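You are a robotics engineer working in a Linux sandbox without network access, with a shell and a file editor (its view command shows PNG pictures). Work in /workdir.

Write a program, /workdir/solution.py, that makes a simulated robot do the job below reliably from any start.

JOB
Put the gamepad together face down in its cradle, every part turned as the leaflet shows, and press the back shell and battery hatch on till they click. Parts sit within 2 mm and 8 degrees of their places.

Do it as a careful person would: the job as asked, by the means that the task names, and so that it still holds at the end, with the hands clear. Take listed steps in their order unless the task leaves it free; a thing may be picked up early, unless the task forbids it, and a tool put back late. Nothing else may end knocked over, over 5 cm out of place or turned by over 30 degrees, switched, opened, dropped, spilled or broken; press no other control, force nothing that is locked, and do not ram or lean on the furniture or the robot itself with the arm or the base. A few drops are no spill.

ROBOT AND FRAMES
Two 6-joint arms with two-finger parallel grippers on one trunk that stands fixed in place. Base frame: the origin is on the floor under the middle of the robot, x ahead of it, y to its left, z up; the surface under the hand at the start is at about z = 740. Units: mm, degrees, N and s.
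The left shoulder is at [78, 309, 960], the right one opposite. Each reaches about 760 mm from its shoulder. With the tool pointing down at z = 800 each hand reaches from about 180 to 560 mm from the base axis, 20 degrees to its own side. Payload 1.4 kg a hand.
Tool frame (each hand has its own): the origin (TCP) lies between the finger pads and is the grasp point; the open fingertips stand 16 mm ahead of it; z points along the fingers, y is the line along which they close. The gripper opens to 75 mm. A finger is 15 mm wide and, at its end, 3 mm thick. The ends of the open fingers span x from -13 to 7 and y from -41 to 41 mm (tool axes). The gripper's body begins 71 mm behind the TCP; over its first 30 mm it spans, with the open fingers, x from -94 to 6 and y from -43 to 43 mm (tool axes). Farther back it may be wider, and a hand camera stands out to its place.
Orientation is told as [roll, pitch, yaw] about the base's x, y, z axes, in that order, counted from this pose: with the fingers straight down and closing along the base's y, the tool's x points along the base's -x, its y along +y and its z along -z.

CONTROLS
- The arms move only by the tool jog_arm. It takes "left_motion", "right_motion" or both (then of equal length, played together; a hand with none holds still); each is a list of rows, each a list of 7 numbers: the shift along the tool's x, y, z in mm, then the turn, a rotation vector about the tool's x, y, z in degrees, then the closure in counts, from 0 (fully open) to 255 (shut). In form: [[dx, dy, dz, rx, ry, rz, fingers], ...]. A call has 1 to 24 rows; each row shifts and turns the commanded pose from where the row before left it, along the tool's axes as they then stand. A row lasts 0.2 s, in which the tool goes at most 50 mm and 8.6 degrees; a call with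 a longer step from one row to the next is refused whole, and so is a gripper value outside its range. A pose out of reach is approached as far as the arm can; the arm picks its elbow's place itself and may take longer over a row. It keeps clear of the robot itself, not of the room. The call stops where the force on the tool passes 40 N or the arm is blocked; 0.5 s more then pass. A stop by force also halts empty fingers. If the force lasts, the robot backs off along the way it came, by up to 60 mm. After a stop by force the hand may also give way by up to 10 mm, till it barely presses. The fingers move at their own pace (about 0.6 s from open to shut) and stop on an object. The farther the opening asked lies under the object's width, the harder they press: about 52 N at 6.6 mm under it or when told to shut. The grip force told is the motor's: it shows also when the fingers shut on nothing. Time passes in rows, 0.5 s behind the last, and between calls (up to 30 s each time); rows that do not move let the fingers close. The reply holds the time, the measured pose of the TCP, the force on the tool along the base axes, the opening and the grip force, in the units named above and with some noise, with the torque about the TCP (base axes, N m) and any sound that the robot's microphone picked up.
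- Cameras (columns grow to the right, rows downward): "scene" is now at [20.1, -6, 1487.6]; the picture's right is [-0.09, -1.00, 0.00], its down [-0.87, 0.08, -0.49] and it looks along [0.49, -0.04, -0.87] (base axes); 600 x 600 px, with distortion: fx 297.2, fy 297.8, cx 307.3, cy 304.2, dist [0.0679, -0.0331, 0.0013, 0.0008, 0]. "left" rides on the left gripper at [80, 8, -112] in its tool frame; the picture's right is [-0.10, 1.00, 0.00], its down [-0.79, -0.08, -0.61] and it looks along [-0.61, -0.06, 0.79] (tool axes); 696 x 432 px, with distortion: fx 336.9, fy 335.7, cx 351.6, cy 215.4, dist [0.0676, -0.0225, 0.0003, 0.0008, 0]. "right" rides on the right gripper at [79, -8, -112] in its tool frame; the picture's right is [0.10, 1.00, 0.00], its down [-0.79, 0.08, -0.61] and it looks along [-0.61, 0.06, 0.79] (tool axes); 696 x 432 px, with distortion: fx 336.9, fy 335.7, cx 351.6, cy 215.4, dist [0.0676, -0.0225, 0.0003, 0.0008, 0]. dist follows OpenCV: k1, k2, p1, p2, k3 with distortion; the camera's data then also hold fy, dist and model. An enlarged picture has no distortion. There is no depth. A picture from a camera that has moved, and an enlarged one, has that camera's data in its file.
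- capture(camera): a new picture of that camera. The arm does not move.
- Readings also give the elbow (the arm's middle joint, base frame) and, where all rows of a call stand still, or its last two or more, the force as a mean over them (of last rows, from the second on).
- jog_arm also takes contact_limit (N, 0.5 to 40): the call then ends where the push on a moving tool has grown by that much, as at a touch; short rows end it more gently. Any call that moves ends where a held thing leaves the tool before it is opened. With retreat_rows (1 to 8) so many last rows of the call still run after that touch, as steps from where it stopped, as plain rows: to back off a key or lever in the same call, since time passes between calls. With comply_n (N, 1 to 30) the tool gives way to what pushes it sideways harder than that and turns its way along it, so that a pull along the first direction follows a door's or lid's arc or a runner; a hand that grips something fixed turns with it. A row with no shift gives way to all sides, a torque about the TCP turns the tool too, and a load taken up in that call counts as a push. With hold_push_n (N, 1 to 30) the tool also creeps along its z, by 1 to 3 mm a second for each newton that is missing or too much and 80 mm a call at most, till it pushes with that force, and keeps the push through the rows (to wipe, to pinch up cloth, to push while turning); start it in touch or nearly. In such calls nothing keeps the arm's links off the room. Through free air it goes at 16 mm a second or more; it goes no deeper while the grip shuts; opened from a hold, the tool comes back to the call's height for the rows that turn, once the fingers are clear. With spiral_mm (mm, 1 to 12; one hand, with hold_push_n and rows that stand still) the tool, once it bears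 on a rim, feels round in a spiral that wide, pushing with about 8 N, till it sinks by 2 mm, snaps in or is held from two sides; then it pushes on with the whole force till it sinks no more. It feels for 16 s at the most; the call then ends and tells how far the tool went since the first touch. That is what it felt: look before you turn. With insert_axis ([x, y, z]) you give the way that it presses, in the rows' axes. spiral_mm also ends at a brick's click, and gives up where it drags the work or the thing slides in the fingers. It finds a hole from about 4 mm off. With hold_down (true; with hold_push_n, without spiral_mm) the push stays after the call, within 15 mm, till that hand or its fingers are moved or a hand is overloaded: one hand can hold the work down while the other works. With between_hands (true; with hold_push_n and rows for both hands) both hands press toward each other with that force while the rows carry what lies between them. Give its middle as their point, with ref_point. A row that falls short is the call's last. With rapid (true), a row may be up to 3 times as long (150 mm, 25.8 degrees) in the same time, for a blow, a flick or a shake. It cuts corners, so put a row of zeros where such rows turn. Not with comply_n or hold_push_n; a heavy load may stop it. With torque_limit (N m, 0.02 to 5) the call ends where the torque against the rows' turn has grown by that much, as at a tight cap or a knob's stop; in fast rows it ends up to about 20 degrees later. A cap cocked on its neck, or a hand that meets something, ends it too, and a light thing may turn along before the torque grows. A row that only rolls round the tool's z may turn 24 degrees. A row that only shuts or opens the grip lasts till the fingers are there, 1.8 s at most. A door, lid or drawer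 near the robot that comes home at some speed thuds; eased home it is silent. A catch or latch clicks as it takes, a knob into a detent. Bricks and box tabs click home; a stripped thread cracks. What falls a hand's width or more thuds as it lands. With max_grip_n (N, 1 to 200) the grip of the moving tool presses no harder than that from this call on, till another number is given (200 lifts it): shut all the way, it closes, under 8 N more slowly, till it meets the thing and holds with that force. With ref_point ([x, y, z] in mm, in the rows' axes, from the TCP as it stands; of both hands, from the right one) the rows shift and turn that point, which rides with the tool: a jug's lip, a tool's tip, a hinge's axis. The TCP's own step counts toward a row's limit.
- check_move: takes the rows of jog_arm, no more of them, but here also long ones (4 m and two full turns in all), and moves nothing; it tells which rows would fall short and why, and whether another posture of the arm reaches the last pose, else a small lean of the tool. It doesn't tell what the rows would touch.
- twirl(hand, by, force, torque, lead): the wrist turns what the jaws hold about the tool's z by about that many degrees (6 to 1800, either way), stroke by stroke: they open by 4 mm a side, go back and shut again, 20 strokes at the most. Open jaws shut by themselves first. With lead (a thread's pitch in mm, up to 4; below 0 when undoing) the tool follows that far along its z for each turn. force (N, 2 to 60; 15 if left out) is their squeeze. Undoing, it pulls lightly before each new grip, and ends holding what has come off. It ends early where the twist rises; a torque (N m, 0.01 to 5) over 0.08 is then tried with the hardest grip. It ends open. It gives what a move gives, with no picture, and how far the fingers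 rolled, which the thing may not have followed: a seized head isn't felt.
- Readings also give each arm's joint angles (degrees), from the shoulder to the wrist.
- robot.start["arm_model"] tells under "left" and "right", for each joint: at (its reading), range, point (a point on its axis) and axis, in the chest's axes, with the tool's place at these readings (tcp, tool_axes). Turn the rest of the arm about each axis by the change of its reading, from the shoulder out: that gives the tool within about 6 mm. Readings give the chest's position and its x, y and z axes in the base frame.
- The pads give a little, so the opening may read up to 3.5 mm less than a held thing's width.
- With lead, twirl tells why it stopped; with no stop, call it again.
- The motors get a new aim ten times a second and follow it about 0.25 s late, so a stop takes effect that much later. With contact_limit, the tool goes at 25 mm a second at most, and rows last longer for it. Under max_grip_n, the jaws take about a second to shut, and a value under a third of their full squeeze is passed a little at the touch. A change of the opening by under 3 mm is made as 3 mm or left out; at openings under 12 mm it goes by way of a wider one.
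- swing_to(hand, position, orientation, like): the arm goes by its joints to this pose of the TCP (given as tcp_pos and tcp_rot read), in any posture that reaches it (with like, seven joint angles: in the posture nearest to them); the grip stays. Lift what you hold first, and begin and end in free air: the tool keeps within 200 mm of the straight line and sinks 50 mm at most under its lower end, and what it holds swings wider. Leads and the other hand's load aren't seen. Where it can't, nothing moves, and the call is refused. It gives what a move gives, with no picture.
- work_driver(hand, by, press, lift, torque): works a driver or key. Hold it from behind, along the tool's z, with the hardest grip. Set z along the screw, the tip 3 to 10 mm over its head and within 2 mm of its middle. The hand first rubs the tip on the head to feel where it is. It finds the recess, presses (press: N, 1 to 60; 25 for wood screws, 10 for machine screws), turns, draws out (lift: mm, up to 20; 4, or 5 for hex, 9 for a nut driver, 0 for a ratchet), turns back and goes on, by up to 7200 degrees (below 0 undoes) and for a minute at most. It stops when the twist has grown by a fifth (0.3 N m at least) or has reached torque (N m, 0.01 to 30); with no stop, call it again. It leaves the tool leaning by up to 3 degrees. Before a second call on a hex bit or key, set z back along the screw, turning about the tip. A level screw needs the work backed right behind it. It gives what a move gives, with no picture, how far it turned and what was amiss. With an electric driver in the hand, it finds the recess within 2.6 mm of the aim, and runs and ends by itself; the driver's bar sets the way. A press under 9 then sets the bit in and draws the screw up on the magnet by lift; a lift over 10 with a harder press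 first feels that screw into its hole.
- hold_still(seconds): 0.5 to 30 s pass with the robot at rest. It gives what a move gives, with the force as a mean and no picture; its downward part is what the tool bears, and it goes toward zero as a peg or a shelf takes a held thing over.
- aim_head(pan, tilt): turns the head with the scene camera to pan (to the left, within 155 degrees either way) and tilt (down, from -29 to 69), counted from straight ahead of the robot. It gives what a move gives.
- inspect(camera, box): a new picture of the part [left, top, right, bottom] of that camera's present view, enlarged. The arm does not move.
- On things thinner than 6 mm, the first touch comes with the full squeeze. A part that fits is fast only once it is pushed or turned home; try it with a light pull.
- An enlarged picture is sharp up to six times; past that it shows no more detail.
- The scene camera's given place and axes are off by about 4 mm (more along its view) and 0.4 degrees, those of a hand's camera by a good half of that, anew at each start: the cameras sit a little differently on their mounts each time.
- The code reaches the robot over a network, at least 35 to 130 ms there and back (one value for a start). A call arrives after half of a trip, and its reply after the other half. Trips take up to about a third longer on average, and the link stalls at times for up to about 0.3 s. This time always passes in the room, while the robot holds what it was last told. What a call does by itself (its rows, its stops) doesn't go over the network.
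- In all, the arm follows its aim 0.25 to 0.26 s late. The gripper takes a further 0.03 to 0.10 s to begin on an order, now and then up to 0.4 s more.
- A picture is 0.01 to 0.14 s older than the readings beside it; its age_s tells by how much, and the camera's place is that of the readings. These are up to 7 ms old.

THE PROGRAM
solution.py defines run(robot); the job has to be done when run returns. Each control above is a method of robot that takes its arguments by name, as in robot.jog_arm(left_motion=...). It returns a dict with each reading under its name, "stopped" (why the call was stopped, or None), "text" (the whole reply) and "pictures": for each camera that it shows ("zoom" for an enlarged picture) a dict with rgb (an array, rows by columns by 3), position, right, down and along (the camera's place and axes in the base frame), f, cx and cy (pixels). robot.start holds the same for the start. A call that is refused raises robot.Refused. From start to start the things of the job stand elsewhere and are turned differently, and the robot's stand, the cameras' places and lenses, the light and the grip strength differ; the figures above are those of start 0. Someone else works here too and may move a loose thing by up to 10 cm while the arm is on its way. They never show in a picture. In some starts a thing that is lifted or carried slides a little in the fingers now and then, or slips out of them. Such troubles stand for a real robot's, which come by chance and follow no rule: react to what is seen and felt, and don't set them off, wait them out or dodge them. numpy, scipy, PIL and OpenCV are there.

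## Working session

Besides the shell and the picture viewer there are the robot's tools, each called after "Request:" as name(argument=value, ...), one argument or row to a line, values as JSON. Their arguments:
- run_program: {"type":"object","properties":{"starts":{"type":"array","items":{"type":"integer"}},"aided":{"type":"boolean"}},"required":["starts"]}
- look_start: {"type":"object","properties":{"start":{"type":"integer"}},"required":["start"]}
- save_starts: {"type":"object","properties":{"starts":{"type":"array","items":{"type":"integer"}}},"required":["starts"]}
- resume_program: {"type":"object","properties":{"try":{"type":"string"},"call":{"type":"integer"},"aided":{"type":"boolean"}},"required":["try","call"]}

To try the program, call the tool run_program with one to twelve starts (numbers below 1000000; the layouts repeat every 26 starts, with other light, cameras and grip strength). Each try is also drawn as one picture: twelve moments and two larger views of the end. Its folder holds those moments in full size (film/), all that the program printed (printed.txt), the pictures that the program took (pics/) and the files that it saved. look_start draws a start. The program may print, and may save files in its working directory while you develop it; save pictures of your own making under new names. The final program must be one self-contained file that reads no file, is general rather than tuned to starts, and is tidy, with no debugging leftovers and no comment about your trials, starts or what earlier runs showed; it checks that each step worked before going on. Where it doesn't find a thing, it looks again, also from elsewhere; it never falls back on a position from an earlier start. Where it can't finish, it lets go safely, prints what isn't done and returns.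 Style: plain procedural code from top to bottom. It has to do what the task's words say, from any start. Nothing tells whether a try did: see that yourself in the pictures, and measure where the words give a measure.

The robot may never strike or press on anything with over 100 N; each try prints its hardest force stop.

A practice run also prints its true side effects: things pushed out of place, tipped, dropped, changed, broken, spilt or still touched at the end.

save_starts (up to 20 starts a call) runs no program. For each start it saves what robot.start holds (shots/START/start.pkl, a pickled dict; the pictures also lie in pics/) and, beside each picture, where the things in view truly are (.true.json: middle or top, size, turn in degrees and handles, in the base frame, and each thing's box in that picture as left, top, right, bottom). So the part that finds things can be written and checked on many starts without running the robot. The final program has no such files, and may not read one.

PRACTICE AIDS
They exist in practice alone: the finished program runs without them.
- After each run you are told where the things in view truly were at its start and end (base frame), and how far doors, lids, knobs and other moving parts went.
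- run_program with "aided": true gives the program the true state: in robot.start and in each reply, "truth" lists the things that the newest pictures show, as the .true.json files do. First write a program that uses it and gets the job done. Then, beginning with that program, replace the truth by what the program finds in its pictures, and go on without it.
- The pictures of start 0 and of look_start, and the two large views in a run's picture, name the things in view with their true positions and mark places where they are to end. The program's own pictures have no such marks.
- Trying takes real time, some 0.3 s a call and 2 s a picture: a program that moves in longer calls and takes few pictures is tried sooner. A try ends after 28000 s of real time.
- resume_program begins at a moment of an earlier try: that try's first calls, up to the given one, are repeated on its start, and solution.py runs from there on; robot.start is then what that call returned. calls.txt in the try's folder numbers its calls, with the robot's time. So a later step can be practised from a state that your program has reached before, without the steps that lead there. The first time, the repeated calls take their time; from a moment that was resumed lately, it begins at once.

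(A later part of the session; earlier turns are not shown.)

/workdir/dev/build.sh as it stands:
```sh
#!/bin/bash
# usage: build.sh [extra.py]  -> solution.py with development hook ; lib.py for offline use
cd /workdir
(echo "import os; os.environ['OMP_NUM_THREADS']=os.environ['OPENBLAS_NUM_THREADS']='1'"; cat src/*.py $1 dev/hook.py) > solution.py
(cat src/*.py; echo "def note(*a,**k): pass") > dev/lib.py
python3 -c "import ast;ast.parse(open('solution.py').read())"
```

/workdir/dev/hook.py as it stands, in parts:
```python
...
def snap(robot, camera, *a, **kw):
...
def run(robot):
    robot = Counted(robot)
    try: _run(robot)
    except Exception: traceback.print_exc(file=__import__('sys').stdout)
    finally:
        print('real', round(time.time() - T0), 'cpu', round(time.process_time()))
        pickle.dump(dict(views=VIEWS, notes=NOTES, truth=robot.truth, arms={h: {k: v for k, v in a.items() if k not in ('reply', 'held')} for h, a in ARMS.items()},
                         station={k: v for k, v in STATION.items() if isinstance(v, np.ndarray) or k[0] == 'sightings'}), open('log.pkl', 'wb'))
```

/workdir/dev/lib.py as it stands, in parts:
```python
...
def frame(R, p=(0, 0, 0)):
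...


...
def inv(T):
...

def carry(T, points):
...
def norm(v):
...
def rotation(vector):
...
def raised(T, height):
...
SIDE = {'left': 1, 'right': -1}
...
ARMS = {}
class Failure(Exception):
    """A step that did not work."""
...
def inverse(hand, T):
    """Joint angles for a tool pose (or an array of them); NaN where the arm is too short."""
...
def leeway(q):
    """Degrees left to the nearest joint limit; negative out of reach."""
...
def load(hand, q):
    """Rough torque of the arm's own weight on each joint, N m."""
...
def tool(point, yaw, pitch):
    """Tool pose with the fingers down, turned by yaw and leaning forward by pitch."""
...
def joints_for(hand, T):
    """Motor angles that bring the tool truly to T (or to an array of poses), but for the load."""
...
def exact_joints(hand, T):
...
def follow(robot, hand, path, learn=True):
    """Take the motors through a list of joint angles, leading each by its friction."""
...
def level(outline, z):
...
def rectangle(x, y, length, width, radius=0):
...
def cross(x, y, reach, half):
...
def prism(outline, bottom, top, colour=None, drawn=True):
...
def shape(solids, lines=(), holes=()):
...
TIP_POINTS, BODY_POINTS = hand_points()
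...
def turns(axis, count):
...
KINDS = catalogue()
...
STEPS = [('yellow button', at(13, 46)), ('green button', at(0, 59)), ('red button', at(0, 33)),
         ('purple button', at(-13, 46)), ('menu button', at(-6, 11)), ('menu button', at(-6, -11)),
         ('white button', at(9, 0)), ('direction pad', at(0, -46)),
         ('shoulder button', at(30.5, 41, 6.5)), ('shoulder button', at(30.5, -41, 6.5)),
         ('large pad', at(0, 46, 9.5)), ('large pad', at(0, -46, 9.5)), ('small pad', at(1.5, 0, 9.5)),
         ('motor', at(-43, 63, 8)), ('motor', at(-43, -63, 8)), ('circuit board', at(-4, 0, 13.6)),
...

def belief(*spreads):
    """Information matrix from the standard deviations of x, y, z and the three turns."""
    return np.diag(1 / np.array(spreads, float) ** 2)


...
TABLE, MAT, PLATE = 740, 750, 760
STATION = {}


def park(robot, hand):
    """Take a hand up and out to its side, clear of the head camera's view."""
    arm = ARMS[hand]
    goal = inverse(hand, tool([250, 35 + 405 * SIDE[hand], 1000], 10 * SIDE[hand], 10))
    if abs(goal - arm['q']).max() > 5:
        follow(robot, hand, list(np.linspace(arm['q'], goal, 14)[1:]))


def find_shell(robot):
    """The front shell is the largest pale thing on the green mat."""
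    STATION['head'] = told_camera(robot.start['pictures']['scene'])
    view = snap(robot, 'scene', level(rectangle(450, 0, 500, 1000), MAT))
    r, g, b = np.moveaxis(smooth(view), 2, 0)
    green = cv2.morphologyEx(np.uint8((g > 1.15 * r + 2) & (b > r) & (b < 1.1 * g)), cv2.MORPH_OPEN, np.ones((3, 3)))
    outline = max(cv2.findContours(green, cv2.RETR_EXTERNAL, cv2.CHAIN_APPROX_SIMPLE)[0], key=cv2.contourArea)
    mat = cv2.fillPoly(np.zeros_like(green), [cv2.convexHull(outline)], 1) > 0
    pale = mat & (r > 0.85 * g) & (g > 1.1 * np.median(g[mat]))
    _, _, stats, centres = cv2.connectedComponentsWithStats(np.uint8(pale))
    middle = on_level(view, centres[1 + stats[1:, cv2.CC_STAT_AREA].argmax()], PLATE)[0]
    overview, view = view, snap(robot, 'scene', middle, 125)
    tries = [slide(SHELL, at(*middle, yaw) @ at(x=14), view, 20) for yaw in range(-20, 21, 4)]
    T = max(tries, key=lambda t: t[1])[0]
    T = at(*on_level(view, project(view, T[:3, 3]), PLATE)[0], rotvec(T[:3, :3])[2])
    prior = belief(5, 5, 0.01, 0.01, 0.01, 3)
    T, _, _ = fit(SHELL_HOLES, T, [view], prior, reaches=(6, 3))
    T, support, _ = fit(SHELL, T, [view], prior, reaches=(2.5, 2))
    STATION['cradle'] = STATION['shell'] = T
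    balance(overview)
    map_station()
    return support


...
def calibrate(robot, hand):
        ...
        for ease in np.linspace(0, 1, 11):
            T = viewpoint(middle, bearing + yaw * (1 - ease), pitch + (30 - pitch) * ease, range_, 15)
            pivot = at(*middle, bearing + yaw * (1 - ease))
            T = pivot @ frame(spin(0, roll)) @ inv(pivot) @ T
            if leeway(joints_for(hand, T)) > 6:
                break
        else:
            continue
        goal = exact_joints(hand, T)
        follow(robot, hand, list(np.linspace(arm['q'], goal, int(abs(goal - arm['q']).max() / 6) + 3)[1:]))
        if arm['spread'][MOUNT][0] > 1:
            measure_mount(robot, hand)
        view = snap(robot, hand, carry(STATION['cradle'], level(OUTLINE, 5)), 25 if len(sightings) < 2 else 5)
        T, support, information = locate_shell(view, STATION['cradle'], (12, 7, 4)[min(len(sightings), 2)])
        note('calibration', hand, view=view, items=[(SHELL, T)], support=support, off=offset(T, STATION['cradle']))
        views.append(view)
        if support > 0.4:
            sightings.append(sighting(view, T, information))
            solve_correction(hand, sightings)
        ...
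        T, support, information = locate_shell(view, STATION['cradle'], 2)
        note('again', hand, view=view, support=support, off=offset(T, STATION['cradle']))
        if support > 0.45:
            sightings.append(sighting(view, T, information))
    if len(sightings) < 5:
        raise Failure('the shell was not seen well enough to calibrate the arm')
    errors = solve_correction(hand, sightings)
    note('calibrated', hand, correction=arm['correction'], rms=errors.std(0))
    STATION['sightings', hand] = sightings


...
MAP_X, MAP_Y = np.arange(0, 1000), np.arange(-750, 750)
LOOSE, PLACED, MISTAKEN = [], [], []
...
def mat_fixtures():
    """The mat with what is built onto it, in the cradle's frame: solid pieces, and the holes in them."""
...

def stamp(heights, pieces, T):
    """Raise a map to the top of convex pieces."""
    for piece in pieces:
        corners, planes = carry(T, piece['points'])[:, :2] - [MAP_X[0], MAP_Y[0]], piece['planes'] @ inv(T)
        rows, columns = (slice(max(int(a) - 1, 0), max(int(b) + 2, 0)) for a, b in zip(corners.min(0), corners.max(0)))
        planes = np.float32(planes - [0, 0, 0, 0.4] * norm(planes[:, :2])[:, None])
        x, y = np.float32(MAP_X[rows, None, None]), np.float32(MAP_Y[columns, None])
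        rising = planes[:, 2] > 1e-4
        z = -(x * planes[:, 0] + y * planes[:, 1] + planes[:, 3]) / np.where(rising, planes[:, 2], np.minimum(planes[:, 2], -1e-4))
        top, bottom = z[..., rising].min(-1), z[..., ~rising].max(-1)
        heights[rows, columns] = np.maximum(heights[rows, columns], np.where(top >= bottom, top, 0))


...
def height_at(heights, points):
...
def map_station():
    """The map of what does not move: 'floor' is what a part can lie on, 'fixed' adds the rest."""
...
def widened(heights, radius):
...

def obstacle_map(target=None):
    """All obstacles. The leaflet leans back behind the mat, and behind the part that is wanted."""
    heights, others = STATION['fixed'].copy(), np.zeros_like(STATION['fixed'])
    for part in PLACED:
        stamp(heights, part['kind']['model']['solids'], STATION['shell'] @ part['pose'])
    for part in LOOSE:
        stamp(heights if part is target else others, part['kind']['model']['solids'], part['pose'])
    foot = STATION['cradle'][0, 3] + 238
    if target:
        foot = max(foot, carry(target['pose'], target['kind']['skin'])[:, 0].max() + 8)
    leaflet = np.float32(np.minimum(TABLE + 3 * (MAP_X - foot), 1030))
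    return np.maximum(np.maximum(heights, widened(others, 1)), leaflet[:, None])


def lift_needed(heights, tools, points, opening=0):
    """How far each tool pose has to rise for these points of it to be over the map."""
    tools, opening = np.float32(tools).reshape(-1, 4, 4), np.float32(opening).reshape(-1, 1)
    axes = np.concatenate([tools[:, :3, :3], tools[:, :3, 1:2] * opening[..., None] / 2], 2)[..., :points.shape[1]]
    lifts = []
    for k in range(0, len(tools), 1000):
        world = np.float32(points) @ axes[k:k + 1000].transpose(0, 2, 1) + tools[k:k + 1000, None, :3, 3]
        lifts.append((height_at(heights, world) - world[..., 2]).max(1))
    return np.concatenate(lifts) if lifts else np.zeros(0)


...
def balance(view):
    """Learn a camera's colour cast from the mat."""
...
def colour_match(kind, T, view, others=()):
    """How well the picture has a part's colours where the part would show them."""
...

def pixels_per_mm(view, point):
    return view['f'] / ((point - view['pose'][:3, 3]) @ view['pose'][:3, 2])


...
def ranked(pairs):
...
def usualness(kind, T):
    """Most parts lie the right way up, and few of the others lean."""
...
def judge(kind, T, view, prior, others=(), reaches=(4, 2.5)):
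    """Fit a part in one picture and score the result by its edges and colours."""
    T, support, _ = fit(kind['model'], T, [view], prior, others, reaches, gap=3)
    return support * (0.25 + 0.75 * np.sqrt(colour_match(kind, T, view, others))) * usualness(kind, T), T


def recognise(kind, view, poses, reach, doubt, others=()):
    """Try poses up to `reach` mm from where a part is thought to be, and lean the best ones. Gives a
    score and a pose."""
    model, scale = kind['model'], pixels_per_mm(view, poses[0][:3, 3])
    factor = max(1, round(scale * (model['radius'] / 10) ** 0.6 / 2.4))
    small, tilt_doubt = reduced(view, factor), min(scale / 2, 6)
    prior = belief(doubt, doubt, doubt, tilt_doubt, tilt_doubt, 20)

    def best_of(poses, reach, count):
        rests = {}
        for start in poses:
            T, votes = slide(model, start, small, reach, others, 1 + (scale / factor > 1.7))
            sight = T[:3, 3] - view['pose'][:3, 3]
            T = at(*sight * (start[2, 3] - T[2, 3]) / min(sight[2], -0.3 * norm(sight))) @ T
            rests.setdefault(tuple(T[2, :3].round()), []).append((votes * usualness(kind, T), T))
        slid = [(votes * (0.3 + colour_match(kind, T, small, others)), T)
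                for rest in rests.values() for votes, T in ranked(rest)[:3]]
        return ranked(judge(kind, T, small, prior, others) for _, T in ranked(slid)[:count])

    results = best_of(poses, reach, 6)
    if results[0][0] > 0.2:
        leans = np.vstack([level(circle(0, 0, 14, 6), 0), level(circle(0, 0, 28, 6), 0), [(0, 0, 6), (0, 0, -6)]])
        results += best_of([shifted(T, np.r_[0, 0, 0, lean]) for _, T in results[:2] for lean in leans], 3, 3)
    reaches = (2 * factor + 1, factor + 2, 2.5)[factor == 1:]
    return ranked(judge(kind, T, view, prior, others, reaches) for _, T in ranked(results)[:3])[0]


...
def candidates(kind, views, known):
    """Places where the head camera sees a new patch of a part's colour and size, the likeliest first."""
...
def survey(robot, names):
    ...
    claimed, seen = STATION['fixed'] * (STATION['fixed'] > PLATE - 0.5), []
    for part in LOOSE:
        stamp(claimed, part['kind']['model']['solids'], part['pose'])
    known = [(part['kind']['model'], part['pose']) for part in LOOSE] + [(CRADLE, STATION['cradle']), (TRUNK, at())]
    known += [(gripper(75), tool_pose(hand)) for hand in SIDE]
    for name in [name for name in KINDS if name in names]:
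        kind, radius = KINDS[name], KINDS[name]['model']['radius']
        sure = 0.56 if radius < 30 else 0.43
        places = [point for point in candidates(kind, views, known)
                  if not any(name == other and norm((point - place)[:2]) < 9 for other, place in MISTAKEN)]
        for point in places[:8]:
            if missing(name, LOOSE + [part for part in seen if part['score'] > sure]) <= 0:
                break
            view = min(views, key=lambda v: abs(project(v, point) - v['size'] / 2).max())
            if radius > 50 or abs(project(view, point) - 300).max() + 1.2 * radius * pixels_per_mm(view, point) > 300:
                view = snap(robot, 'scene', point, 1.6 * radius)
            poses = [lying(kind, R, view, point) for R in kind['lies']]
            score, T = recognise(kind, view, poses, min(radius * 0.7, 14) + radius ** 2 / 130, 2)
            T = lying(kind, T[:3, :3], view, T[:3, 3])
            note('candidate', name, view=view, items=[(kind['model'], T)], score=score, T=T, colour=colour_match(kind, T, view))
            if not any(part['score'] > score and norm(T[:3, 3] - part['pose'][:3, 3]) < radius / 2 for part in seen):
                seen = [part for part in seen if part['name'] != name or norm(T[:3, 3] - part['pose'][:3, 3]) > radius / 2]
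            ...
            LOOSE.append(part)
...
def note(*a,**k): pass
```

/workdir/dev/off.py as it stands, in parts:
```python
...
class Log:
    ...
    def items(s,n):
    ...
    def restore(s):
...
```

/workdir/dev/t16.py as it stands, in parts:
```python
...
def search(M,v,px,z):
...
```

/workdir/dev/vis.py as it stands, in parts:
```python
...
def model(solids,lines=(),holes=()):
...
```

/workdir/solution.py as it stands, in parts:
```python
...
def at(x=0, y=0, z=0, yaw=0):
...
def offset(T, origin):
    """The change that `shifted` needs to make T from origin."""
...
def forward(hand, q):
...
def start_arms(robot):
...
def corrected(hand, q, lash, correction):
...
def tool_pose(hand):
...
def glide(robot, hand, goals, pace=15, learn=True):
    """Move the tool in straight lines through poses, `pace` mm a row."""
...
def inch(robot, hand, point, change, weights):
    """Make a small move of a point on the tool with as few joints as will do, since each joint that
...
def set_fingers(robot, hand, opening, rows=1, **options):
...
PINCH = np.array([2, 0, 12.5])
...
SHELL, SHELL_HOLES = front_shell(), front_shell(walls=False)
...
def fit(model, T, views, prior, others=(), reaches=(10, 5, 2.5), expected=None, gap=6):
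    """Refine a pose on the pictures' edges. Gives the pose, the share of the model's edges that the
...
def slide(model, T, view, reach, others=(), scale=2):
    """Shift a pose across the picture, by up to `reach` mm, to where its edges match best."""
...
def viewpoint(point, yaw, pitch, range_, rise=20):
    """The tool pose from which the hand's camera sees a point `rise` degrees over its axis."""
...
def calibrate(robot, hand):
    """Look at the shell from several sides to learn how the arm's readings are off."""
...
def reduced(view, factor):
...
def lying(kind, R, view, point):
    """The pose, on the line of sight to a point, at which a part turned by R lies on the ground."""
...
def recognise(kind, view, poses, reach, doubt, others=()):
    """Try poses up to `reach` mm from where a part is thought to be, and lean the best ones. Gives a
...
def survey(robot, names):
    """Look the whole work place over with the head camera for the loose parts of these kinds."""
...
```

```bash
cd /workdir && python3 - <<'E'
p='src/i_find.py'; s=open(p).read()
s=s.replace("* (0.25 + 0.75 * np.sqrt(colour_match(kind, T, view, others))) * usualness(kind, T), T","* (0.25 + 0.75 * np.sqrt(colour_match(kind, T, view, others))), T")
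s=s.replace("""    def best_of(poses, reach, count):
        rests = {}
""","""    def judged(results, view, *reaches):
        results = [judge(kind, T, view, prior, others, *reaches) for _, T in results]
        return ranked((score * usualness(kind, T), T) for score, T in results)

    def best_of(poses, reach, count):
        rests = {}
""")
s=s.replace("        return ranked(judge(kind, T, small, prior, others) for _, T in ranked(slid)[:count])\n","        return judged(ranked(slid)[:count], small)\n")
s=s.replace("""    reaches = (2 * factor + 1, factor + 2, 2.5)[factor == 1:]
    return ranked(judge(kind, T, view, prior, others, reaches) for _, T in ranked(results)[:3])[0]
""","""    return judged(ranked(results)[:3], view, (2 * factor + 1, factor + 2, 2.5)[factor == 1:])[0]
""")
s=s.replace("""        places = [point for point in candidates(kind, views, known)
                  if not any(name == other and norm((point - place)[:2]) < 9 for other, place in MISTAKEN)]
        for point in places[:8]:
""","""        mistaken = [place for other, place in MISTAKEN if other == name]
        for point in candidates(kind, views, known)[:8 + len(mistaken)]:
""")
s=s.replace("""            note('candidate',""","""            score *= 0.6 ** sum(norm(T[:3, 3] - place) < radius for place in mistaken)
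            note('candidate',""")
s=s.replace("""    model, scale = kind['model'], pixels_per_mm(view, poses[0][:3, 3])
    factor = max(1, round(scale * (model['radius'] / 10) ** 0.6 / 2.4))
""","""    model, scale = kind['model'], pixels_per_mm(view, poses[0][:3, 3])
    factor = reduction(model, scale)
""")
s=s.replace("""def pixels_per_mm(""","""def reduction(model, scale):
    \"\"\"How far a picture can be reduced for a rough search.\"\"\"
    return max(1, round(scale * (model['radius'] / 10) ** 0.6 / 2.4))


def pixels_per_mm(""")
open(p,'w').write(s)

p='src/h_map.py'; s=open(p).read()
a=s.index("def obstacle_map("); b=s.index("def lift_needed(")
s=s[:a]+'''def obstacle_map(target=None, present=True):
    """All obstacles, with or without a target. The leaflet leans back behind the mat and the target."""
    heights, others = STATION['fixed'].copy(), np.zeros_like(STATION['fixed'])
    for part in PLACED:
        stamp(heights, part['kind']['model']['solids'], STATION['shell'] @ part['pose'])
    for part in LOOSE:
        if present or part is not target:
            stamp(heights if part is target else others, part['kind']['model']['solids'], part['pose'])
    foot = STATION['cradle'][0, 3] + 238
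    if target:
        foot = max(foot, carry(target['pose'], target['kind']['skin'])[:, 0].max() + 8)
    leaflet = np.float32(np.minimum(TABLE + 3 * (MAP_X - foot), 1030))
    return np.maximum(np.maximum(heights, widened(others, 1)), leaflet[:, None])


'''+s[b:]
s=s.replace('''def stamp(''','''FIXTURES = shape(mat_fixtures()[0] + [prism(rectangle(0, 0, 62, 150), -8, -0.7)])


def stamp(''')
open(p,'w').write(s)

p='src/g_station.py'; s=open(p).read()
a=s.index("def park("); b=s.index("def find_shell(")
s=s[:a]+'''PARKED = {hand: inverse(hand, tool([250, 35 + 405 * side, 1000], 10 * side, 10)) for hand, side in SIDE.items()}


def swing(robot, hand, goal):
    """Go straight to joint angles, high over the table."""
    q = ARMS[hand]['q']
    follow(robot, hand, list(np.linspace(q, goal, int(abs(goal - q).max() / 6) + 4)[1:]))


'''+s[b:]
s=s.replace("""        goal = exact_joints(hand, T)
        follow(robot, hand, list(np.linspace(arm['q'], goal, int(abs(goal - arm['q']).max() / 6) + 3)[1:]))
""","""        swing(robot, hand, exact_joints(hand, T))
""")
s=s.replace("""    STATION['sightings', hand] = sightings
""","""    balance(views[0])
""")
s=s.replace("STATION = {}\n\n\nPARKED","STATION = {}\nPARKED")
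open(p,'w').write(s)
p='src/f_vision.py'; s=open(p).read()
s=s.replace('''def belief(*spreads):
    """Information matrix from the standard deviations of x, y, z and the three turns."""
    return np.diag(1 / np.array(spreads, float) ** 2)
''','''def belief(*spreads, axes=np.eye(3)):
    """Information matrix from the standard deviations along three axes and of the turns about them."""
    root = np.kron(np.eye(2), axes) / spreads
    return root @ root.T
''')
open(p,'w').write(s)
E
cat > src/j_plan.py <<'E'
# ---------------------------------------------------------------- choosing grasps

HOVER, REGRASP = 30, 5
STAGING_AREAS = np.array([(390, 230), (370, 0), (390, -230)])


def clearance_maps(heights):
    return heights, widened(heights, 2), widened(heights, 6)


def gap_for(width, spare):
    return np.clip(width + spare, 13, 75)


def effort(hand, tools, openings, slack, drop, maps):
    """How unwelcome each tool pose is, and how far it must rise to clear its surroundings. It may rise by
    `slack` along the part, and by `drop` more if the part is let go that much early."""
    size, tools = tools.shape[:-2], tools.reshape(-1, 4, 4)
    openings, slack = (np.broadcast_to(values, size).ravel() for values in (openings, slack))
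    costs, lifts = np.full(len(tools), np.inf), np.zeros(len(tools))
    k = np.nonzero(tools[:, 2, 2] < -0.55)[0]
    room = np.minimum(*(leeway(joints_for(hand, raised(tools[k], height))) for height in (0, HOVER + 4)))
    k, room = k[room > 3], room[room > 3]
    lift = lift_needed(maps[2], tools[k], BODY_POINTS, openings[k]) + 3
    k, room, lift = (values[lift < slack[k] + drop + 2] for values in (k, room, lift))
    lift = np.maximum(lift_needed(maps[0], tools[k], TIP_POINTS, openings[k]) + 0.6, lift.clip(0))
    crowding = np.clip(lift_needed(maps[1], tools[k], TIP_POINTS, openings[k]) + 0.6 - lift, 0, 5)
    lean, slant = np.degrees(np.arccos(np.clip([-tools[k, 2, 2], tools[k, 2, :3] @ [0.53, 0, -0.848]], -1, 1)))
    excess = lift - slack[k] - drop
    costs[k] = ((lean / 35) ** 2 + (slant / 50) ** 2 + 5 * np.exp(-room / 10) + 0.25 * crowding + 0.12 * lift +
                0.2 * (lift - slack[k]).clip(0) + np.where(excess > 2, np.inf, 3 * excess.clip(0)))
    lifts[k] = np.minimum(lift, slack[k] + drop + 0.7)
    return costs.reshape(size), lifts.reshape(size)


def grasp_effort(hand, kind, poses, spare, drop, maps):
    """`effort` for each grasp of a part at a pose, or at each of several."""
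    return effort(hand, poses[..., None, :, :] @ kind['grasps'], gap_for(kind['width'], spare), kind['slack'], drop, maps)


def seat_effort(hand, kind, seat, maps):
    """The effort of seating a part that is held with each grasp, turned whichever way is allowed."""
    costs, lifts = grasp_effort(hand, kind, seat, 3.5, kind['drop'], maps)
    best = np.take_along_axis(kind['twins'], costs[kind['twins']].argmin(0)[None], 0)[0]
    return costs[best], lifts[best]


def staging_poses(part, heights):
    """For each way a part can lie, free places on the mat near each arm, between them and near the part."""
    kind = part['kind']
    spots = carry(STATION['cradle'], level(np.mgrid[-104:175:10, -335:340:10].reshape(2, -1).T, MAT - PLATE))
    uneven = widened(np.uint8(abs(heights - MAT) > 0.5), 3 if kind['model']['radius'] > 30 else 15)
    spots, poses = spots[height_at(uneven, spots) == 0], []
    for R in kind['lies']:
        skin = kind['skin'] @ R.T
        free = spots[height_at(uneven, spots[:, None] + skin[::1 if kind['model']['radius'] > 30 else 8]).max(1) == 0]
        if len(free):
            nearest = {norm(free[:, :2] - area).argmin() for area in [*STAGING_AREAS, part['pose'][:2, 3]]}
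            poses += [frame(R, free[k] - [0, 0, skin[:, 2].min()]) for k in nearest]
    if not poses:
        raise Failure('there is no free place on the mat')
    return np.array(poses)


def stopovers(part, seat):
    """Poses in which a part can be put down to be gripped anew, the effort from each of them to its seat,
    and for each hand and grasp the least effort by way of them."""
    kind, maps = part['kind'], clearance_maps(obstacle_map(part, False))
    poses = staging_poses(part, maps[0])
    direct = {hand: seat_effort(hand, kind, seat, maps)[0] for hand in SIDE}
    takes, puts = {}, {}
    for hand in SIDE:
        costs = grasp_effort(hand, kind, poses, 6, 0, maps)[0]
        takes[hand] = functools.reduce(np.minimum, (costs[:, twin] for twin in kind['twins']))
        turns_ = takes[hand].reshape(len(poses), -1, 72)
        puts[hand] = np.min([np.roll(turns_, k, 2) + 0.4 * abs(k) for k in range(-2, 3)], 0).reshape(len(poses), -1)
    onward = direct
    for _ in range(3):
        rests = REGRASP + np.min([(takes[hand] + kind['cost'] + onward[hand]).min(1) for hand in SIDE], 0)
        detour = {hand: (puts[hand] + rests[:, None]).min(0) for hand in SIDE}
        onward = {hand: np.minimum(direct[hand], detour[hand]) for hand in SIDE}
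    return poses, rests, detour


def plan(part, seat):
    """The best way to pick a part up: the hand, the tool's pose, the part's width there, and whether the
    part can then go straight to its seat."""
    kind, options = part['kind'], []
    here, there = clearance_maps(obstacle_map(part)), clearance_maps(obstacle_map(part, False))
    tools, picks = part['pose'] @ kind['grasps'], {}
    for hand in SIDE:
        costs, lifts = grasp_effort(hand, kind, part['pose'], 6, 0, here)
        way = np.nan_to_num(abs(joints_for(hand, tools) - ARMS[hand]['q']).max(1))
        picks[hand] = costs + kind['cost'] + 0.8 * np.tanh(way / 40), lifts
        onward, higher = seat_effort(hand, kind, seat, there)
        options.append((picks[hand][0] + onward, np.maximum(lifts, np.minimum(higher, kind['slack'])), hand, True))
    if min(option[0].min() for option in options) > REGRASP + 5:
        detour = stopovers(part, seat)[2]
        options += [(picks[hand][0] + detour[hand], picks[hand][1], hand, False) for hand in SIDE]
    costs, lifts, hand, direct = min(options, key=lambda option: option[0].min())
    k = costs.argmin()
    if np.isinf(costs[k]):
        raise Failure(f'no grasp reaches the {part["name"]}')
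    note('plan', part['name'], hand, direct, cost=costs[k], pick=picks[hand][0][k], lift=lifts[k], width=kind['width'][k], q=joints_for(hand, tools[k]), lean=np.degrees(np.arcsin(tools[k][2, :2])))
    return hand, raised(tools[k], lifts[k]), kind['width'][k], direct


def best_place(hand, poses, rests, tilts, drop):
    """Of these poses for the held part, the easiest: its effort, the pose, and from how high to let go."""
    arm = ARMS[hand]
    part, held = arm['held'], arm['held']['in_hand']
    tipped = frame(rotation(np.outer(tilts, held[1, :3])))
    poses = poses[:, None, None] @ part['kind']['symmetries'][:, None] @ tipped
    costs, lifts = effort(hand, poses @ inv(held), gap_for(part['width'], 3.5), 0, drop, clearance_maps(obstacle_map()))
    costs += np.reshape(rests, (-1, 1, 1)) + 0.08 * np.abs(tilts)
    k = np.unravel_index(costs.argmin(), costs.shape)
    return costs[k], poses[k], lifts[k]


E
cat > dev/tp.py <<'E'
from off import *
import lib
def setup(s):
    L=Log(f'014_start{s}'); L.restore(); STATION['shell']=STATION['cradle']; map_station(); LOOSE.clear(); PLACED.clear()
    for n,T,sc in pickle.load(open(f'/tmp/survey{s}.pkl','rb')):
        if n=='cell' and abs(T[2,1])>0.15:
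            R=rotation(np.cross(T[:3,1],[0,0,1])/norm(np.cross(T[:3,1],[0,0,1]))*-np.degrees(np.arcsin(T[2,1])))@T[:3,:3]; T=frame(R,[*T[:2,3],757.5])
        LOOSE.append(dict(name=n,kind=KINDS[n],pose=T,score=sc))
def job(s):
    setup(s); out=[]; N=[]; lib.note=lambda *w,**k:N.append(k); t=time.time()
    for i,(name,seat) in enumerate(STEPS):
        local=seat if i<17 else STEPS[16][1]@seat; S=STATION['shell']@local
        part=min([p for p in LOOSE if p['name']==name],key=lambda p:norm(p['pose'][:3,3]-S[:3,3]))
        try:
            hand,T,w,d=plan(part,S); k=N[-1]
            if k['cost']>7 or not d or '-v' in sys.argv: out.append(f"{name[:5]} {hand[0]}{'' if d else '*'} {k['cost']:.1f}({k['pick']:.1f}) p{k['lean'][0]:.0f} l{k['lift']:.1f} w{w:.0f}")
        except Failure as e: out.append(name[:5]+' FAIL')
        LOOSE[:]=[p for p in LOOSE if p is not part]; PLACED.append(dict(part,pose=local))
    return f'{s} {time.time()-t:.0f}s: '+'; '.join(out)
if __name__=='__main__':
    from multiprocessing import Pool
    for r in Pool(2).map(job,[int(a) for a in sys.argv[1].split(',')]): print(r)
E
dev/build.sh && cd dev && python3 tp.py 0,2 -v && python3 tp.py 3,4,5,6,7,8,9,10,11,12
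```

```text
0 2s: yello l 3.5(1.2) p11 l1.6 w13; green l 3.5(1.2) p15 l2.5 w13; red b l 2.9(1.1) p1 l0.6 w13; purpl l 5.0(2.5) p20 l2.5 w13; menu  l 9.7(5.6) p-40 l2.5 w15; menu  l 3.7(1.8) p-15 l1.9 w9; white r 5.1(2.5) p-20 l2.1 w13; direc l 4.3(2.1) p-20 l2.1 w31; shoul l* 13.9(3.1) p-26 l0.0 w26; shoul l 7.5(4.0) p-30 l0.0 w12; large l 4.2(2.7) p-15 l0.0 w40; large l 5.0(2.7) p-25 l0.0 w40; small l* 16.1(3.8) p-25 l0.0 w42; motor r 5.3(2.8) p-10 l1.3 w18; motor r 4.3(2.1) p5 l0.1 w18; circu r 9.4(7.5) p-25 l2.7 w24; back  r 4.0(2.5) p-20 l1.4 w53; cell r 4.2(1.8) p-10 l1.5 w14; cell r 4.8(1.5) p-7 l1.5 w14; hatch r 2.9(1.7) p-13 l0.0 w58
2 2s: yello l 2.6(1.3) p1 l0.6 w13; green l 4.0(1.5) p15 l2.5 w13; red b l 2.1(1.6) p1 l0.6 w13; purpl l 3.4(1.2) p20 l2.5 w13; menu  l 1.7(1.1) p1 l0.7 w9; menu  l 1.9(1.3) p-1 l0.7 w9; white l 3.2(1.3) p0 l0.6 w13; direc l 1.8(1.2) p1 l0.6 w31; shoul l 4.0(2.7) p10 l1.6 w12; shoul l 2.4(1.6) p6 l0.0 w12; large l 2.0(1.3) p0 l0.0 w40; large l 1.9(1.3) p0 l0.0 w40; small l 2.0(1.3) p5 l0.0 w29; motor r 4.3(1.6) p-10 l0.0 w18; motor r 6.3(4.5) p0 l2.0 w26; circu l 3.5(2.2) p-10 l1.0 w50; back  r 6.2(4.2) p1 l0.0 w53; cell l 8.6(2.9) p-1 l1.5 w14; cell r 3.2(1.6) p5 l3.0 w50; hatch r 6.4(4.6) p-26 l0.0 w58
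3 4s: shoul r 8.6(4.3) p-40 l1.6 w12; shoul l* 13.1(3.7) p-31 l0.0 w12; small l* 15.8(4.9) p-20 l0.0 w42; circu r 9.4(7.5) p-25 l2.7 w24; cell r* 10.0(1.7) p-5 l0.0 w14
4 4s: menu  l 7.2(4.1) p-25 l2.5 w9; white r 8.2(3.8) p-35 l2.5 w13; shoul r 11.4(6.4) p-44 l1.4 w12; shoul l 9.0(4.2) p-40 l0.0 w12; large l 8.0(3.5) p-35 l0.0 w40; small l* 15.5(4.0) p-25 l0.0 w42; circu r 7.6(6.1) p-20 l2.6 w24; cell r* 11.9(3.6) p-11 l0.0 w14
5 4s: white l 8.3(2.2) p40 l2.5 w13; motor r* 25.1(7.1) p-27 l0.0 w26
6 1s: circu r 7.7(6.2) p-20 l2.6 w24; cell r 8.7(4.9) p-6 l1.5 w14
7 3s: green l 8.1(2.0) p35 l2.5 w13; purpl l 7.8(3.7) p-35 l2.5 w13; menu  l 11.1(6.5) p-45 l2.5 w9; shoul l* 12.4(3.7) p-26 l0.0 w12; small l* 15.1(4.3) p-21 l0.0 w42; circu r 8.6(7.2) p-20 l2.6 w24; cell r 7.3(5.7) p-33 l2.7 w50
8 4s: red b l* 22.0(3.2) p25 l2.9 w13; motor r* 29.4(14.2) p-44 l2.7 w26
9 6s: shoul l 8.9(3.7) p-21 l5.0 w26; shoul l 10.6(6.5) p-46 l0.1 w12; small l* 13.1(3.2) p-20 l0.0 w42; motor r* 23.4(6.3) p-44 l0.0 w18; motor r* 10.3(2.1) p8 l0.0 w18; back  r 7.5(4.3) p-36 l2.1 w35; hatch r 8.0(4.8) p-35 l0.0 w58
10 6s: yello l 7.8(3.8) p-35 l2.5 w13; shoul l 8.7(3.2) p-21 l5.0 w26; shoul l* 10.7(1.5) p14 l0.0 w26; small l* 21.7(5.6) p-31 l0.0 w42; motor r 10.3(5.5) p-25 l0.4 w18; circu r 15.2(11.5) p-40 l2.7 w24; back  r* 16.3(4.0) p-31 l1.9 w53; cell r* 12.5(2.6) p13 l0.0 w14; cell r 8.5(2.9) p-4 l1.5 w14
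11 3s: menu  l 7.2(4.6) p-30 l2.5 w9; shoul l 7.9(4.4) p-30 l3.5 w12; shoul l 7.6(4.5) p-29 l0.0 w12; small l* 15.7(5.0) p-21 l0.0 w42; motor r* 11.0(2.7) p3 l0.0 w18; circu r 9.5(7.6) p-26 l2.7 w24; hatch r 8.1(5.3) p-33 l0.0 w58
12 1s: menu  l 8.2(4.9) p-35 l2.5 w15; cell l 8.2(3.2) p-6 l1.5 w14; cell r 9.1(6.0) p-0 l1.5 w14
```

```bash
cd /workdir && cat > src/k_move.py <<'E'
# ---------------------------------------------------------------- moving about

def clearance(hand, tools, heights):
    """How far the hand, with what it holds, would have to rise to be over the map."""
    arm, points = ARMS[hand], [BODY_POINTS, TIP_POINTS[::9]]
    if arm['held']:
        points.append(np.insert(carry(arm['held']['in_hand'], arm['held']['kind']['skin'][::3]), 3, 0, axis=1))
    return lift_needed(heights, tools, np.vstack(points), arm['opening'])


def overhead(hand, T, heights):
    """Joint angles from a pose straight up till it is over the map, as far as the arm reaches."""
    lift = max(clearance(hand, T, heights)[0], 0)
    steps = [h for h in (6, *range(16, 200, 16)) if h < lift + 8] if lift else []
    poses = itertools.takewhile(lambda P: leeway(joints_for(hand, P)) > 1, (raised(T, h) for h in steps))
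    return [exact_joints(hand, P) for P in poses]


def travel(robot, hand, goal, target=None):
    """Rise clear of everything, cross over and come straight down to a pose."""
    arm, heights = ARMS[hand], widened(obstacle_map(target), 20) + 10
    up = [arm['q']] + overhead(hand, tool_pose(hand), heights)
    down = overhead(hand, goal, heights)[::-1] + [exact_joints(hand, goal)]
    way = norm(offset(forward(hand, up[-1]), forward(hand, down[0]))[:3])
    share = np.linspace(0, 1, int(max(way / 30, abs(up[-1] - down[0]).max() / 5.2)) + 3)[1:-1, None]
    across, lifts = up[-1] + (down[0] - up[-1]) * share ** 2 * (3 - 2 * share), np.zeros(len(share))
    for _ in range(35):
        poses = [corrected(hand, q, 0, arm['correction']) for q in across - np.outer(lifts, np.eye(6)[1])]
        low = clearance(hand, poses, heights) > 3
        if not low.any():
            break
        lifts += low
    across[:, 1] -= np.minimum(np.maximum.accumulate(lifts), np.maximum.accumulate(lifts[::-1])[::-1])
    follow(robot, hand, up[1:] + list(across) + down)


def park(robot, hand):
    """Take a hand up and out to its side, clear of the other hand and of the head camera's view."""
    if abs(PARKED[hand] - ARMS[hand]['q']).max() > 5:
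        travel(robot, hand, corrected(hand, PARKED[hand], 0, ARMS[hand]['correction']))


def visit(robot, hand, goal, target=None):
    """Travel with the other hand out of the way."""
    park(robot, 'left' if hand == 'right' else 'right')
    travel(robot, hand, goal, target)


def rise(robot, hand, height):
    T = tool_pose(hand)
    while height > 0 and leeway(joints_for(hand, raised(T, height))) < 1:
        height -= 3
    glide(robot, hand, [raised(T, height / 6), raised(T, height)], 12, learn=False)


def settle(robot, hand, goal, local, weights, tolerance):
    """Inch toward a tool pose till a point on the tool is near enough to where it should be."""
    for _ in range(4):
        T = tool_pose(hand)
        change = np.r_[carry(goal, local) - carry(T, local), offset(goal, T)[3:]]
        note('  settle', change)
        if norm(change * weights) < tolerance or not inch(robot, hand, carry(T, local), change, weights):
            return


E
cat > src/l_handle.py <<'E'
# ---------------------------------------------------------------- looking at parts with a hand's camera

def surroundings(part=None):
    """The models and poses of everything that may hide a part."""
    bodies = [(FIXTURES, STATION['cradle']), (SHELL, STATION['shell'])]
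    bodies += [(other['kind']['model'], STATION['shell'] @ other['pose']) for other in PLACED]
    return bodies + [(other['kind']['model'], other['pose']) for other in LOOSE if other is not part]


def forget(part):
    LOOSE[:] = [other for other in LOOSE if other is not part]


def lookout(part, turn):
    """A hand, and a pose for it that gives its camera a steep view of a part."""
    point, radius = part['pose'][:3, 3], part['kind']['model']['radius']
    heights, options = widened(obstacle_map(part), 15) + 8, []
    for hand, pitch, farther in itertools.product(SIDE, range(-5, 50, 5), (0, 25, 50)):
        bearing = np.degrees(np.arctan2(point[1] - 300 * SIDE[hand], point[0] - 60))
        for share in (1, 0.5, 0):
            T = viewpoint(point, bearing + turn * share, pitch, 180 + 1.2 * radius + farther, 15 + radius / 14)
            q = joints_for(hand, T)
            if leeway(q) > 8:
                at_work = abs(PARKED[hand] - ARMS[hand]['q']).max() > 5
                cost = pitch + farther / 3 + abs(turn) * (1 - share) - 12 * at_work - SIDE[hand] * point[1] / 15
                options.append((-cost - 3 * max(clearance(hand, T, heights)[0], 0), (hand, T)))
    if not options:
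        raise Failure(f'the {part["name"]} is out of reach')
    return ranked(options)[0][1]


def examine(robot, hand, part, doubt, any_way_up=True):
    """Find a loose part, up to `doubt` mm from where it is thought to be. Tells whether it is there."""
    kind, point = part['kind'], part['pose'][:3, 3]
    view = snap(robot, hand, point, kind['model']['radius'] + doubt)
    poses = [part['pose']] + [lying(kind, R, view, point) for R in kind['lies'] if any_way_up]
    score, T = recognise(kind, view, poses, doubt, 3, surroundings(part))
    note('examine', part['name'], view=view, items=[(kind['model'], T)], score=score, off=offset(T, part['pose']), T=T, up=T[2, :3])
    if score > 0.3:
        part['pose'] = T
    return score > 0.3


def find(robot, name, seat):
    """A loose part of this kind, seen from close by."""
    for _ in range(6):
        parts = [part for part in LOOSE if part['name'] == name]
        if parts:
            part = min(parts, key=lambda p: norm(p['pose'][:3, 3] - seat[:3, 3]) - 1000 * p.get('handled', 0))
            for turn in (0, 45):
                hand, T = lookout(part, turn)
                visit(robot, hand, T, part)
                if ARMS[hand]['opening'] < 70:
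                    set_fingers(robot, hand, 75)
                if examine(robot, hand, part, 14):
                    return part
            MISTAKEN.append((name, part['pose'][:3, 3]))
        survey(robot, {step for step, _ in STEPS[len(PLACED):]})
    raise Failure(f'no {name} was found')


def locate_held(view, hand, others=()):
    """Measure how the held part sits in the fingers. Gives the score of the match."""
    part, T = ARMS[hand]['held'], tool_pose(hand)
    kind, expected = part['kind'], T @ part['in_hand']
    factor = reduction(kind['model'], pixels_per_mm(view, expected[:3, 3]))
    small, pinch = reduced(view, factor), at(*carry(T, PINCH))
    prior = belief(1.5, 0.6, 1.5, 2, 5, 2, axes=T[:3, :3])
    turned = [pinch @ frame(rotation(angle * T[:3, 1])) @ inv(pinch) @ expected for angle in (0, -10, 10, -22, 22)]
    starts = [expected] + [slide(kind['model'], P, small, 6, others)[0] for P in turned]
    results = ranked(judge(kind, P, small, prior, others) for P in starts)
    results = [judge(kind, P, view, prior, others, (2 * factor + 1, factor + 2, 2.5)) for _, P in results[:2]]
    results.append(judge(kind, expected, view, prior, others, (2 * factor + 1, factor + 2, 2.5)))
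    score, P = ranked((score - 0.005 * norm(offset(P, expected)[:3]), P) for score, P in results)[0]
    note('held', view=view, items=[(kind['model'], P)], score=score, off=offset(inv(T) @ P, part['in_hand']), at=(inv(T) @ P)[:3, 3])
    if score > 0.22:
        part['in_hand'] = inv(T) @ P
    return score


def locate_base(view, doubt, others):
    """Refine the pose of the front shell, on the back shell once that is on."""
    model, local, hiding = SHELL, at(), [(part['kind']['model'], STATION['shell'] @ part['pose']) for part in PLACED]
    for part in PLACED:
        if part['name'] == 'back shell':
            model, local, hiding = part['kind']['model'], part['pose'], hiding[PLACED.index(part) + 1:]
    expected = T = STATION['shell'] @ local
    prior, others = belief(doubt, doubt, doubt, 0.25, 0.25, 0.3), hiding + others
    scale = pixels_per_mm(view, T[:3, 3])
    if doubt > 1:
        T, _ = slide(model, T, view, 2.5 * doubt, others, max(1, round(scale / 3)))
    T, support, _ = fit(model, T, [view], prior, others, (max(0.8 * scale, 4), 4, 2.5), expected)
    note('base', view=view, items=[(model, T)], support=support, off=offset(T, expected), total=offset(T @ inv(local), STATION['cradle']))
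    if support > 0.25:
        STATION['shell'] = T @ inv(local)


# ---------------------------------------------------------------- picking and placing

def pick(robot, part, seat):
    """Grip a part and lift it. Gives the hand, and whether the grasp suits the seat."""
    kind = part['kind']
    for look in range(4):
        hand, grasp, width, direct = plan(part, seat)
        change = offset(raised(grasp, HOVER), tool_pose(hand))
        if look and norm(change[:3]) < 10 and norm(change[3:]) < 17:
            break
        visit(robot, hand, raised(grasp, HOVER), part)
        set_fingers(robot, hand, 75)
        if not examine(robot, hand, part, 7, False):
            raise Failure(f'the {part["name"]} is not where it was')
    else:
        raise Failure(f'no grasp of the {part["name"]} was settled on')
    arm, weights = ARMS[hand], np.array([1, 1, 0.7, 0.1, 0.1, 0.1])
    set_fingers(robot, hand, gap_for(width, 6))
    glide(robot, hand, [raised(grasp, 22), raised(grasp, 15)], 8)
    settle(robot, hand, raised(grasp, 14), PINCH, weights * [1, 1, 0.3, 1, 1, 1], 0.7)
    glide(robot, hand, [raised(grasp, 4), grasp], 4, learn=False)
    settle(robot, hand, grasp, PINCH, weights, 0.9)
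    view = snap(robot, hand, part['pose'][:3, 3], kind['model']['radius'] + 5)
    note('before closing', view=view, items=[(kind['model'], part['pose'])])
    in_hand = inv(tool_pose(hand)) @ part['pose']
    in_hand[1, 3] = (inv(grasp) @ part['pose'])[1, 3]
    set_fingers(robot, hand, 0, max_grip_n=kind['force'])
    note('closed', arm['opening'], width, force=arm['reply'][hand + '_grip_force'])
    part.update(in_hand=in_hand, width=width, handled=1)
    if not width - 4.5 < arm['opening'] < width + 2.5:
        let_go(robot, hand, part)
        raise Failure(f'the fingers did not close on the {part["name"]}')
    forget(part)
    arm['held'] = part
    rise(robot, hand, HOVER)
    check_held(robot, hand)
    return hand, direct


def check_held(robot, hand):
    part = ARMS[hand]['held']
    view = snap(robot, hand, (tool_pose(hand) @ part['in_hand'])[:3, 3], part['kind']['model']['radius'] + 5)
    if ARMS[hand]['opening'] < part['width'] - 5 or locate_held(view, hand) < 0.15:
        raise Failure(f'the {part["name"]} is not in the fingers')


def let_go(robot, hand, part):
    """Open the fingers just enough, and take them straight up."""
    arm = ARMS[hand]
    if arm['held']:
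        part['pose'], arm['held'] = tool_pose(hand) @ part['in_hand'], None
        LOOSE.append(part)
    set_fingers(robot, hand, gap_for(max(part['width'], arm['opening']), 3.5), rows=2)
    rise(robot, hand, HOVER)
    set_fingers(robot, hand, 75)


def put_down(robot, hand, seat):
    """Lay the held part on the mat so that it can be gripped better."""
    part = ARMS[hand]['held']
    poses, rests, _ = stopovers(part, seat)
    cost, pose, lift = best_place(hand, poses, rests.clip(0, 100), (-10, -5, 0, 5, 10), 3)
    if np.isinf(cost):
        raise Failure(f'there is no place to put the {part["name"]} down')
    lift = max(lift, MAT + 0.3 - carry(pose, part['kind']['skin'])[:, 2].min())
    note('put down', cost=cost, pose=pose, lift=lift)
    visit(robot, hand, raised(pose, lift + 15) @ inv(part['in_hand']))
    check_held(robot, hand)
    lift = max(lift, 0)
    glide(robot, hand, [raised(pose, lift + k) @ inv(part['in_hand']) for k in (4, 0)], 5, learn=False)
    let_go(robot, hand, part)


def observe(robot, hand, seat, doubt):
    """Measure the held part and the shell in one picture. Gives how far the part is from its place."""
    part = ARMS[hand]['held']
    model, T = part['kind']['model'], tool_pose(hand) @ part['in_hand']
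    view = snap(robot, hand, [T[:3, 3], (STATION['shell'] @ seat)[:3, 3]], max(model['radius'] + 6, 22))
    locate_base(view, doubt, [(model, T)])
    if ARMS[hand]['opening'] < part['width'] - 5 or locate_held(view, hand, surroundings()[1:]) < 0.15:
        raise Failure(f'the {part["name"]} is not in the fingers')
    error = offset(tool_pose(hand) @ part['in_hand'], STATION['shell'] @ seat)
    note('observed', error)
    return error


def insert(robot, hand, seat):
    """Lower the held part into its place, given in the shell's frame, and let it go."""
    part = ARMS[hand]['held']
    kind = part['kind']
    cost, pose, lift = best_place(hand, (STATION['shell'] @ seat)[None], 0, (0,), kind['drop'] + 2)
    note('insert', part['name'], cost=cost, lift=lift)
    if np.isinf(cost):
        return False
    seat, lever = inv(STATION['shell']) @ pose, np.radians(kind['lever'])
    weights = np.array([1, 1, 0.3, 0.1 + lever / 3, 0.1 + lever / 3, 0.02 + lever])
    tip = np.array([0, 0, kind['skin'][:, 2].min()])

    def goal(height):
        return raised(STATION['shell'] @ seat, height) @ inv(part['in_hand'])

    def steer(height, tolerance):
        settle(robot, hand, goal(height), carry(part['in_hand'], inv(seat)[:3, :3] @ tip), weights, tolerance)

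    visit(robot, hand, goal(kind['entry'] + 12))
    observe(robot, hand, seat, 2)
    for _ in range(3):
        glide(robot, hand, [goal(kind['entry'] + 8), goal(kind['entry'] + 3.5)], 4)
        observe(robot, hand, seat, 0.5)
        steer(kind['entry'] + 1.5, 0.4)
        observe(robot, hand, seat, 0.4)
        steer(kind['entry'] + 1, 0.45)
        glide(robot, hand, [goal(lift)], 2, learn=False)
        error = observe(robot, hand, seat, 0.4)
        if error[2] < max(lift + 1.5, kind['entry'] - 2.5):
            break
        rise(robot, hand, 8)
    else:
        return False
    let_go(robot, hand, part)
    return True


def check_seat(robot, hand, part, seat):
    kind = part['kind']
    view = snap(robot, hand, (STATION['shell'] @ seat)[:3, 3], max(kind['model']['radius'] + 8, 22))
    locate_base(view, 1.1, [(kind['model'], STATION['shell'] @ seat)])
    places = STATION['shell'] @ seat @ kind['symmetries']
    place = min(places, key=lambda P: norm(offset(P, part['pose'])[3:]))
    score, T = recognise(kind, view, [place, raised(place, 4)], 5, 1, surroundings(part))
    note('SEAT', part['name'], view=view, items=[(kind['model'], T)], score=score, off=offset(T, place))
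    return True


def fit_part(robot, name, seat):
    for _ in range(5):
        STATION['shell'] = STATION['cradle']
        part = find(robot, name, STATION['shell'] @ seat)
        hand, direct = pick(robot, part, STATION['shell'] @ seat)
        if direct and insert(robot, hand, seat):
            if check_seat(robot, hand, part, seat):
                forget(part)
                PLACED.append(dict(part, pose=seat))
                return
        else:
            put_down(robot, hand, STATION['shell'] @ seat)
    raise Failure(f'the {name} could not be fitted')


E
cat > dev/r1.py <<'E'
def run(robot):
    start_arms(robot)
    for hand in SIDE: swing(robot, hand, PARKED[hand])
    note('shell', find_shell(robot), STATION['cradle'])
    for hand in SIDE:
        calibrate(robot, hand)
        swing(robot, hand, PARKED[hand])
    survey(robot, KINDS)
    for name, seat in STEPS[:8]:
        note('STEP', name)
        try: fit_part(robot, name, seat)
        except Failure as why:
            note('FAILED', why); print('FAILED', name, why)
            for hand in SIDE:
                if ARMS[hand]['held']: return
            PLACED.append(dict(name=name, kind=KINDS[name], pose=seat))
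    for hand in SIDE: park(robot, hand)
    note('final', view=snap(robot, 'scene', STATION['cradle'][:3, 3], 90))
E
python3 - <<'E'
p='/workdir/src/l_handle.py'; s=open(p).read()
s=s.replace("""    for part in PLACED:
        if part['name'] == 'back shell':
            model, local, hiding = part['kind']['model'], part['pose'], hiding[PLACED.index(part) + 1:]""","""    for k, part in enumerate(PLACED):
        if part['name'] == 'back shell':
            model, local, hiding = part['kind']['model'], part['pose'], hiding[k + 1:]""")
open(p,'w').write(s)
p='/workdir/dev/hook.py'; s=open(p).read()
s=s.replace("if isinstance(v, np.ndarray) or k[0] == 'sightings'}","if isinstance(v, np.ndarray) and v.size < 100}")
open(p,'w').write(s)
E
dev/build.sh dev/r1.py; python3 -m pyflakes solution.py 2>&1 | head
```

```text
python3.13: No module named pyflakes
```

Request:
run_program(
  starts=[2],
  aided=true,
)

```text
start 2: the program ran to its end; ended at 561 s after 393 calls; force stops 0; side effects: none; picture: runs/015_start2/film.png
truly, at the start (base frame, mm): pad button middle [243.0, 246.0, 747.0], turned 119.0 degrees; pad button middle [282.0, 138.0, 757.0], turned 91.0 degrees; pad button middle [406.0, 256.0, 757.0], turned -1.0 degrees; home button middle [464.0, 154.0, 757.0], turned 130.0 degrees; pad button middle [430.0, 122.0, 757.0], turned 1.0 degrees; menu button middle [312.0, 352.0, 757.0], turned 51.0 degrees; large contact pad middle [450.0, 295.0, 759.0], turned -82.0 degrees; shoulder button middle [442.0, 26.0, 756.0], turned 80.0 degrees; rumble motor middle [273.0, -152.0, 758.0], turned 5.0 degrees; menu button middle [457.0, 351.0, 757.0], turned -67.0 degrees; large contact pad middle [450.0, 225.0, 759.0], turned -102.0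 degrees; shoulder button middle [495.0, 204.0, 756.0], turned 83.0 degrees; rumble motor middle [472.0, -148.0, 758.0], turned 105.0 degrees; direction pad middle [395.0, 338.0, 757.0], turned 22.0 degrees; small contact pad middle [515.0, 265.0, 759.0], turned -98.0 degrees; gamepad circuit board middle [500.0, 35.0, 760.0], turned -86.0 degrees
truly, at the end (base frame, mm): pad button middle [373.0, 129.0, 759.0], turned -20.0 degrees; pad button middle [372.0, 102.0, 759.0], turned 150.0 degrees; pad button middle [360.0, 115.0, 759.0], turned -21.0 degrees; home button middle [381.0, 69.0, 759.0], turned 170.0 degrees; pad button middle [386.0, 115.0, 759.0], turned 68.0 degrees; menu button middle [367.0, 81.0, 759.0], turned -90.0 degrees; large contact pad middle [450.0, 295.0, 759.0], turned -82.0 degrees; shoulder button middle [442.0, 26.0, 756.0], turned 80.0 degrees; rumble motor middle [273.0, -152.0, 758.0], turned 5.0 degrees; menu button middle [366.0, 59.0, 759.0], turned -90.0 degrees; large contact pad middle [450.0, 225.0, 759.0], turned -102.0 degrees; shoulder button middle [495.0, 204.0, 756.0], turned 83.0 degrees; rumble motor middle [472.0, -148.0, 758.0], turned 105.0 degrees; direction pad middle [372.0, 23.0, 759.0], turned 180.0 degrees; small contact pad middle [515.0, 265.0, 759.0], turned -98.0 degrees; gamepad circuit board middle [500.0, 35.0, 760.0], turned -86.0 degrees
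real 610 cpu 51
```

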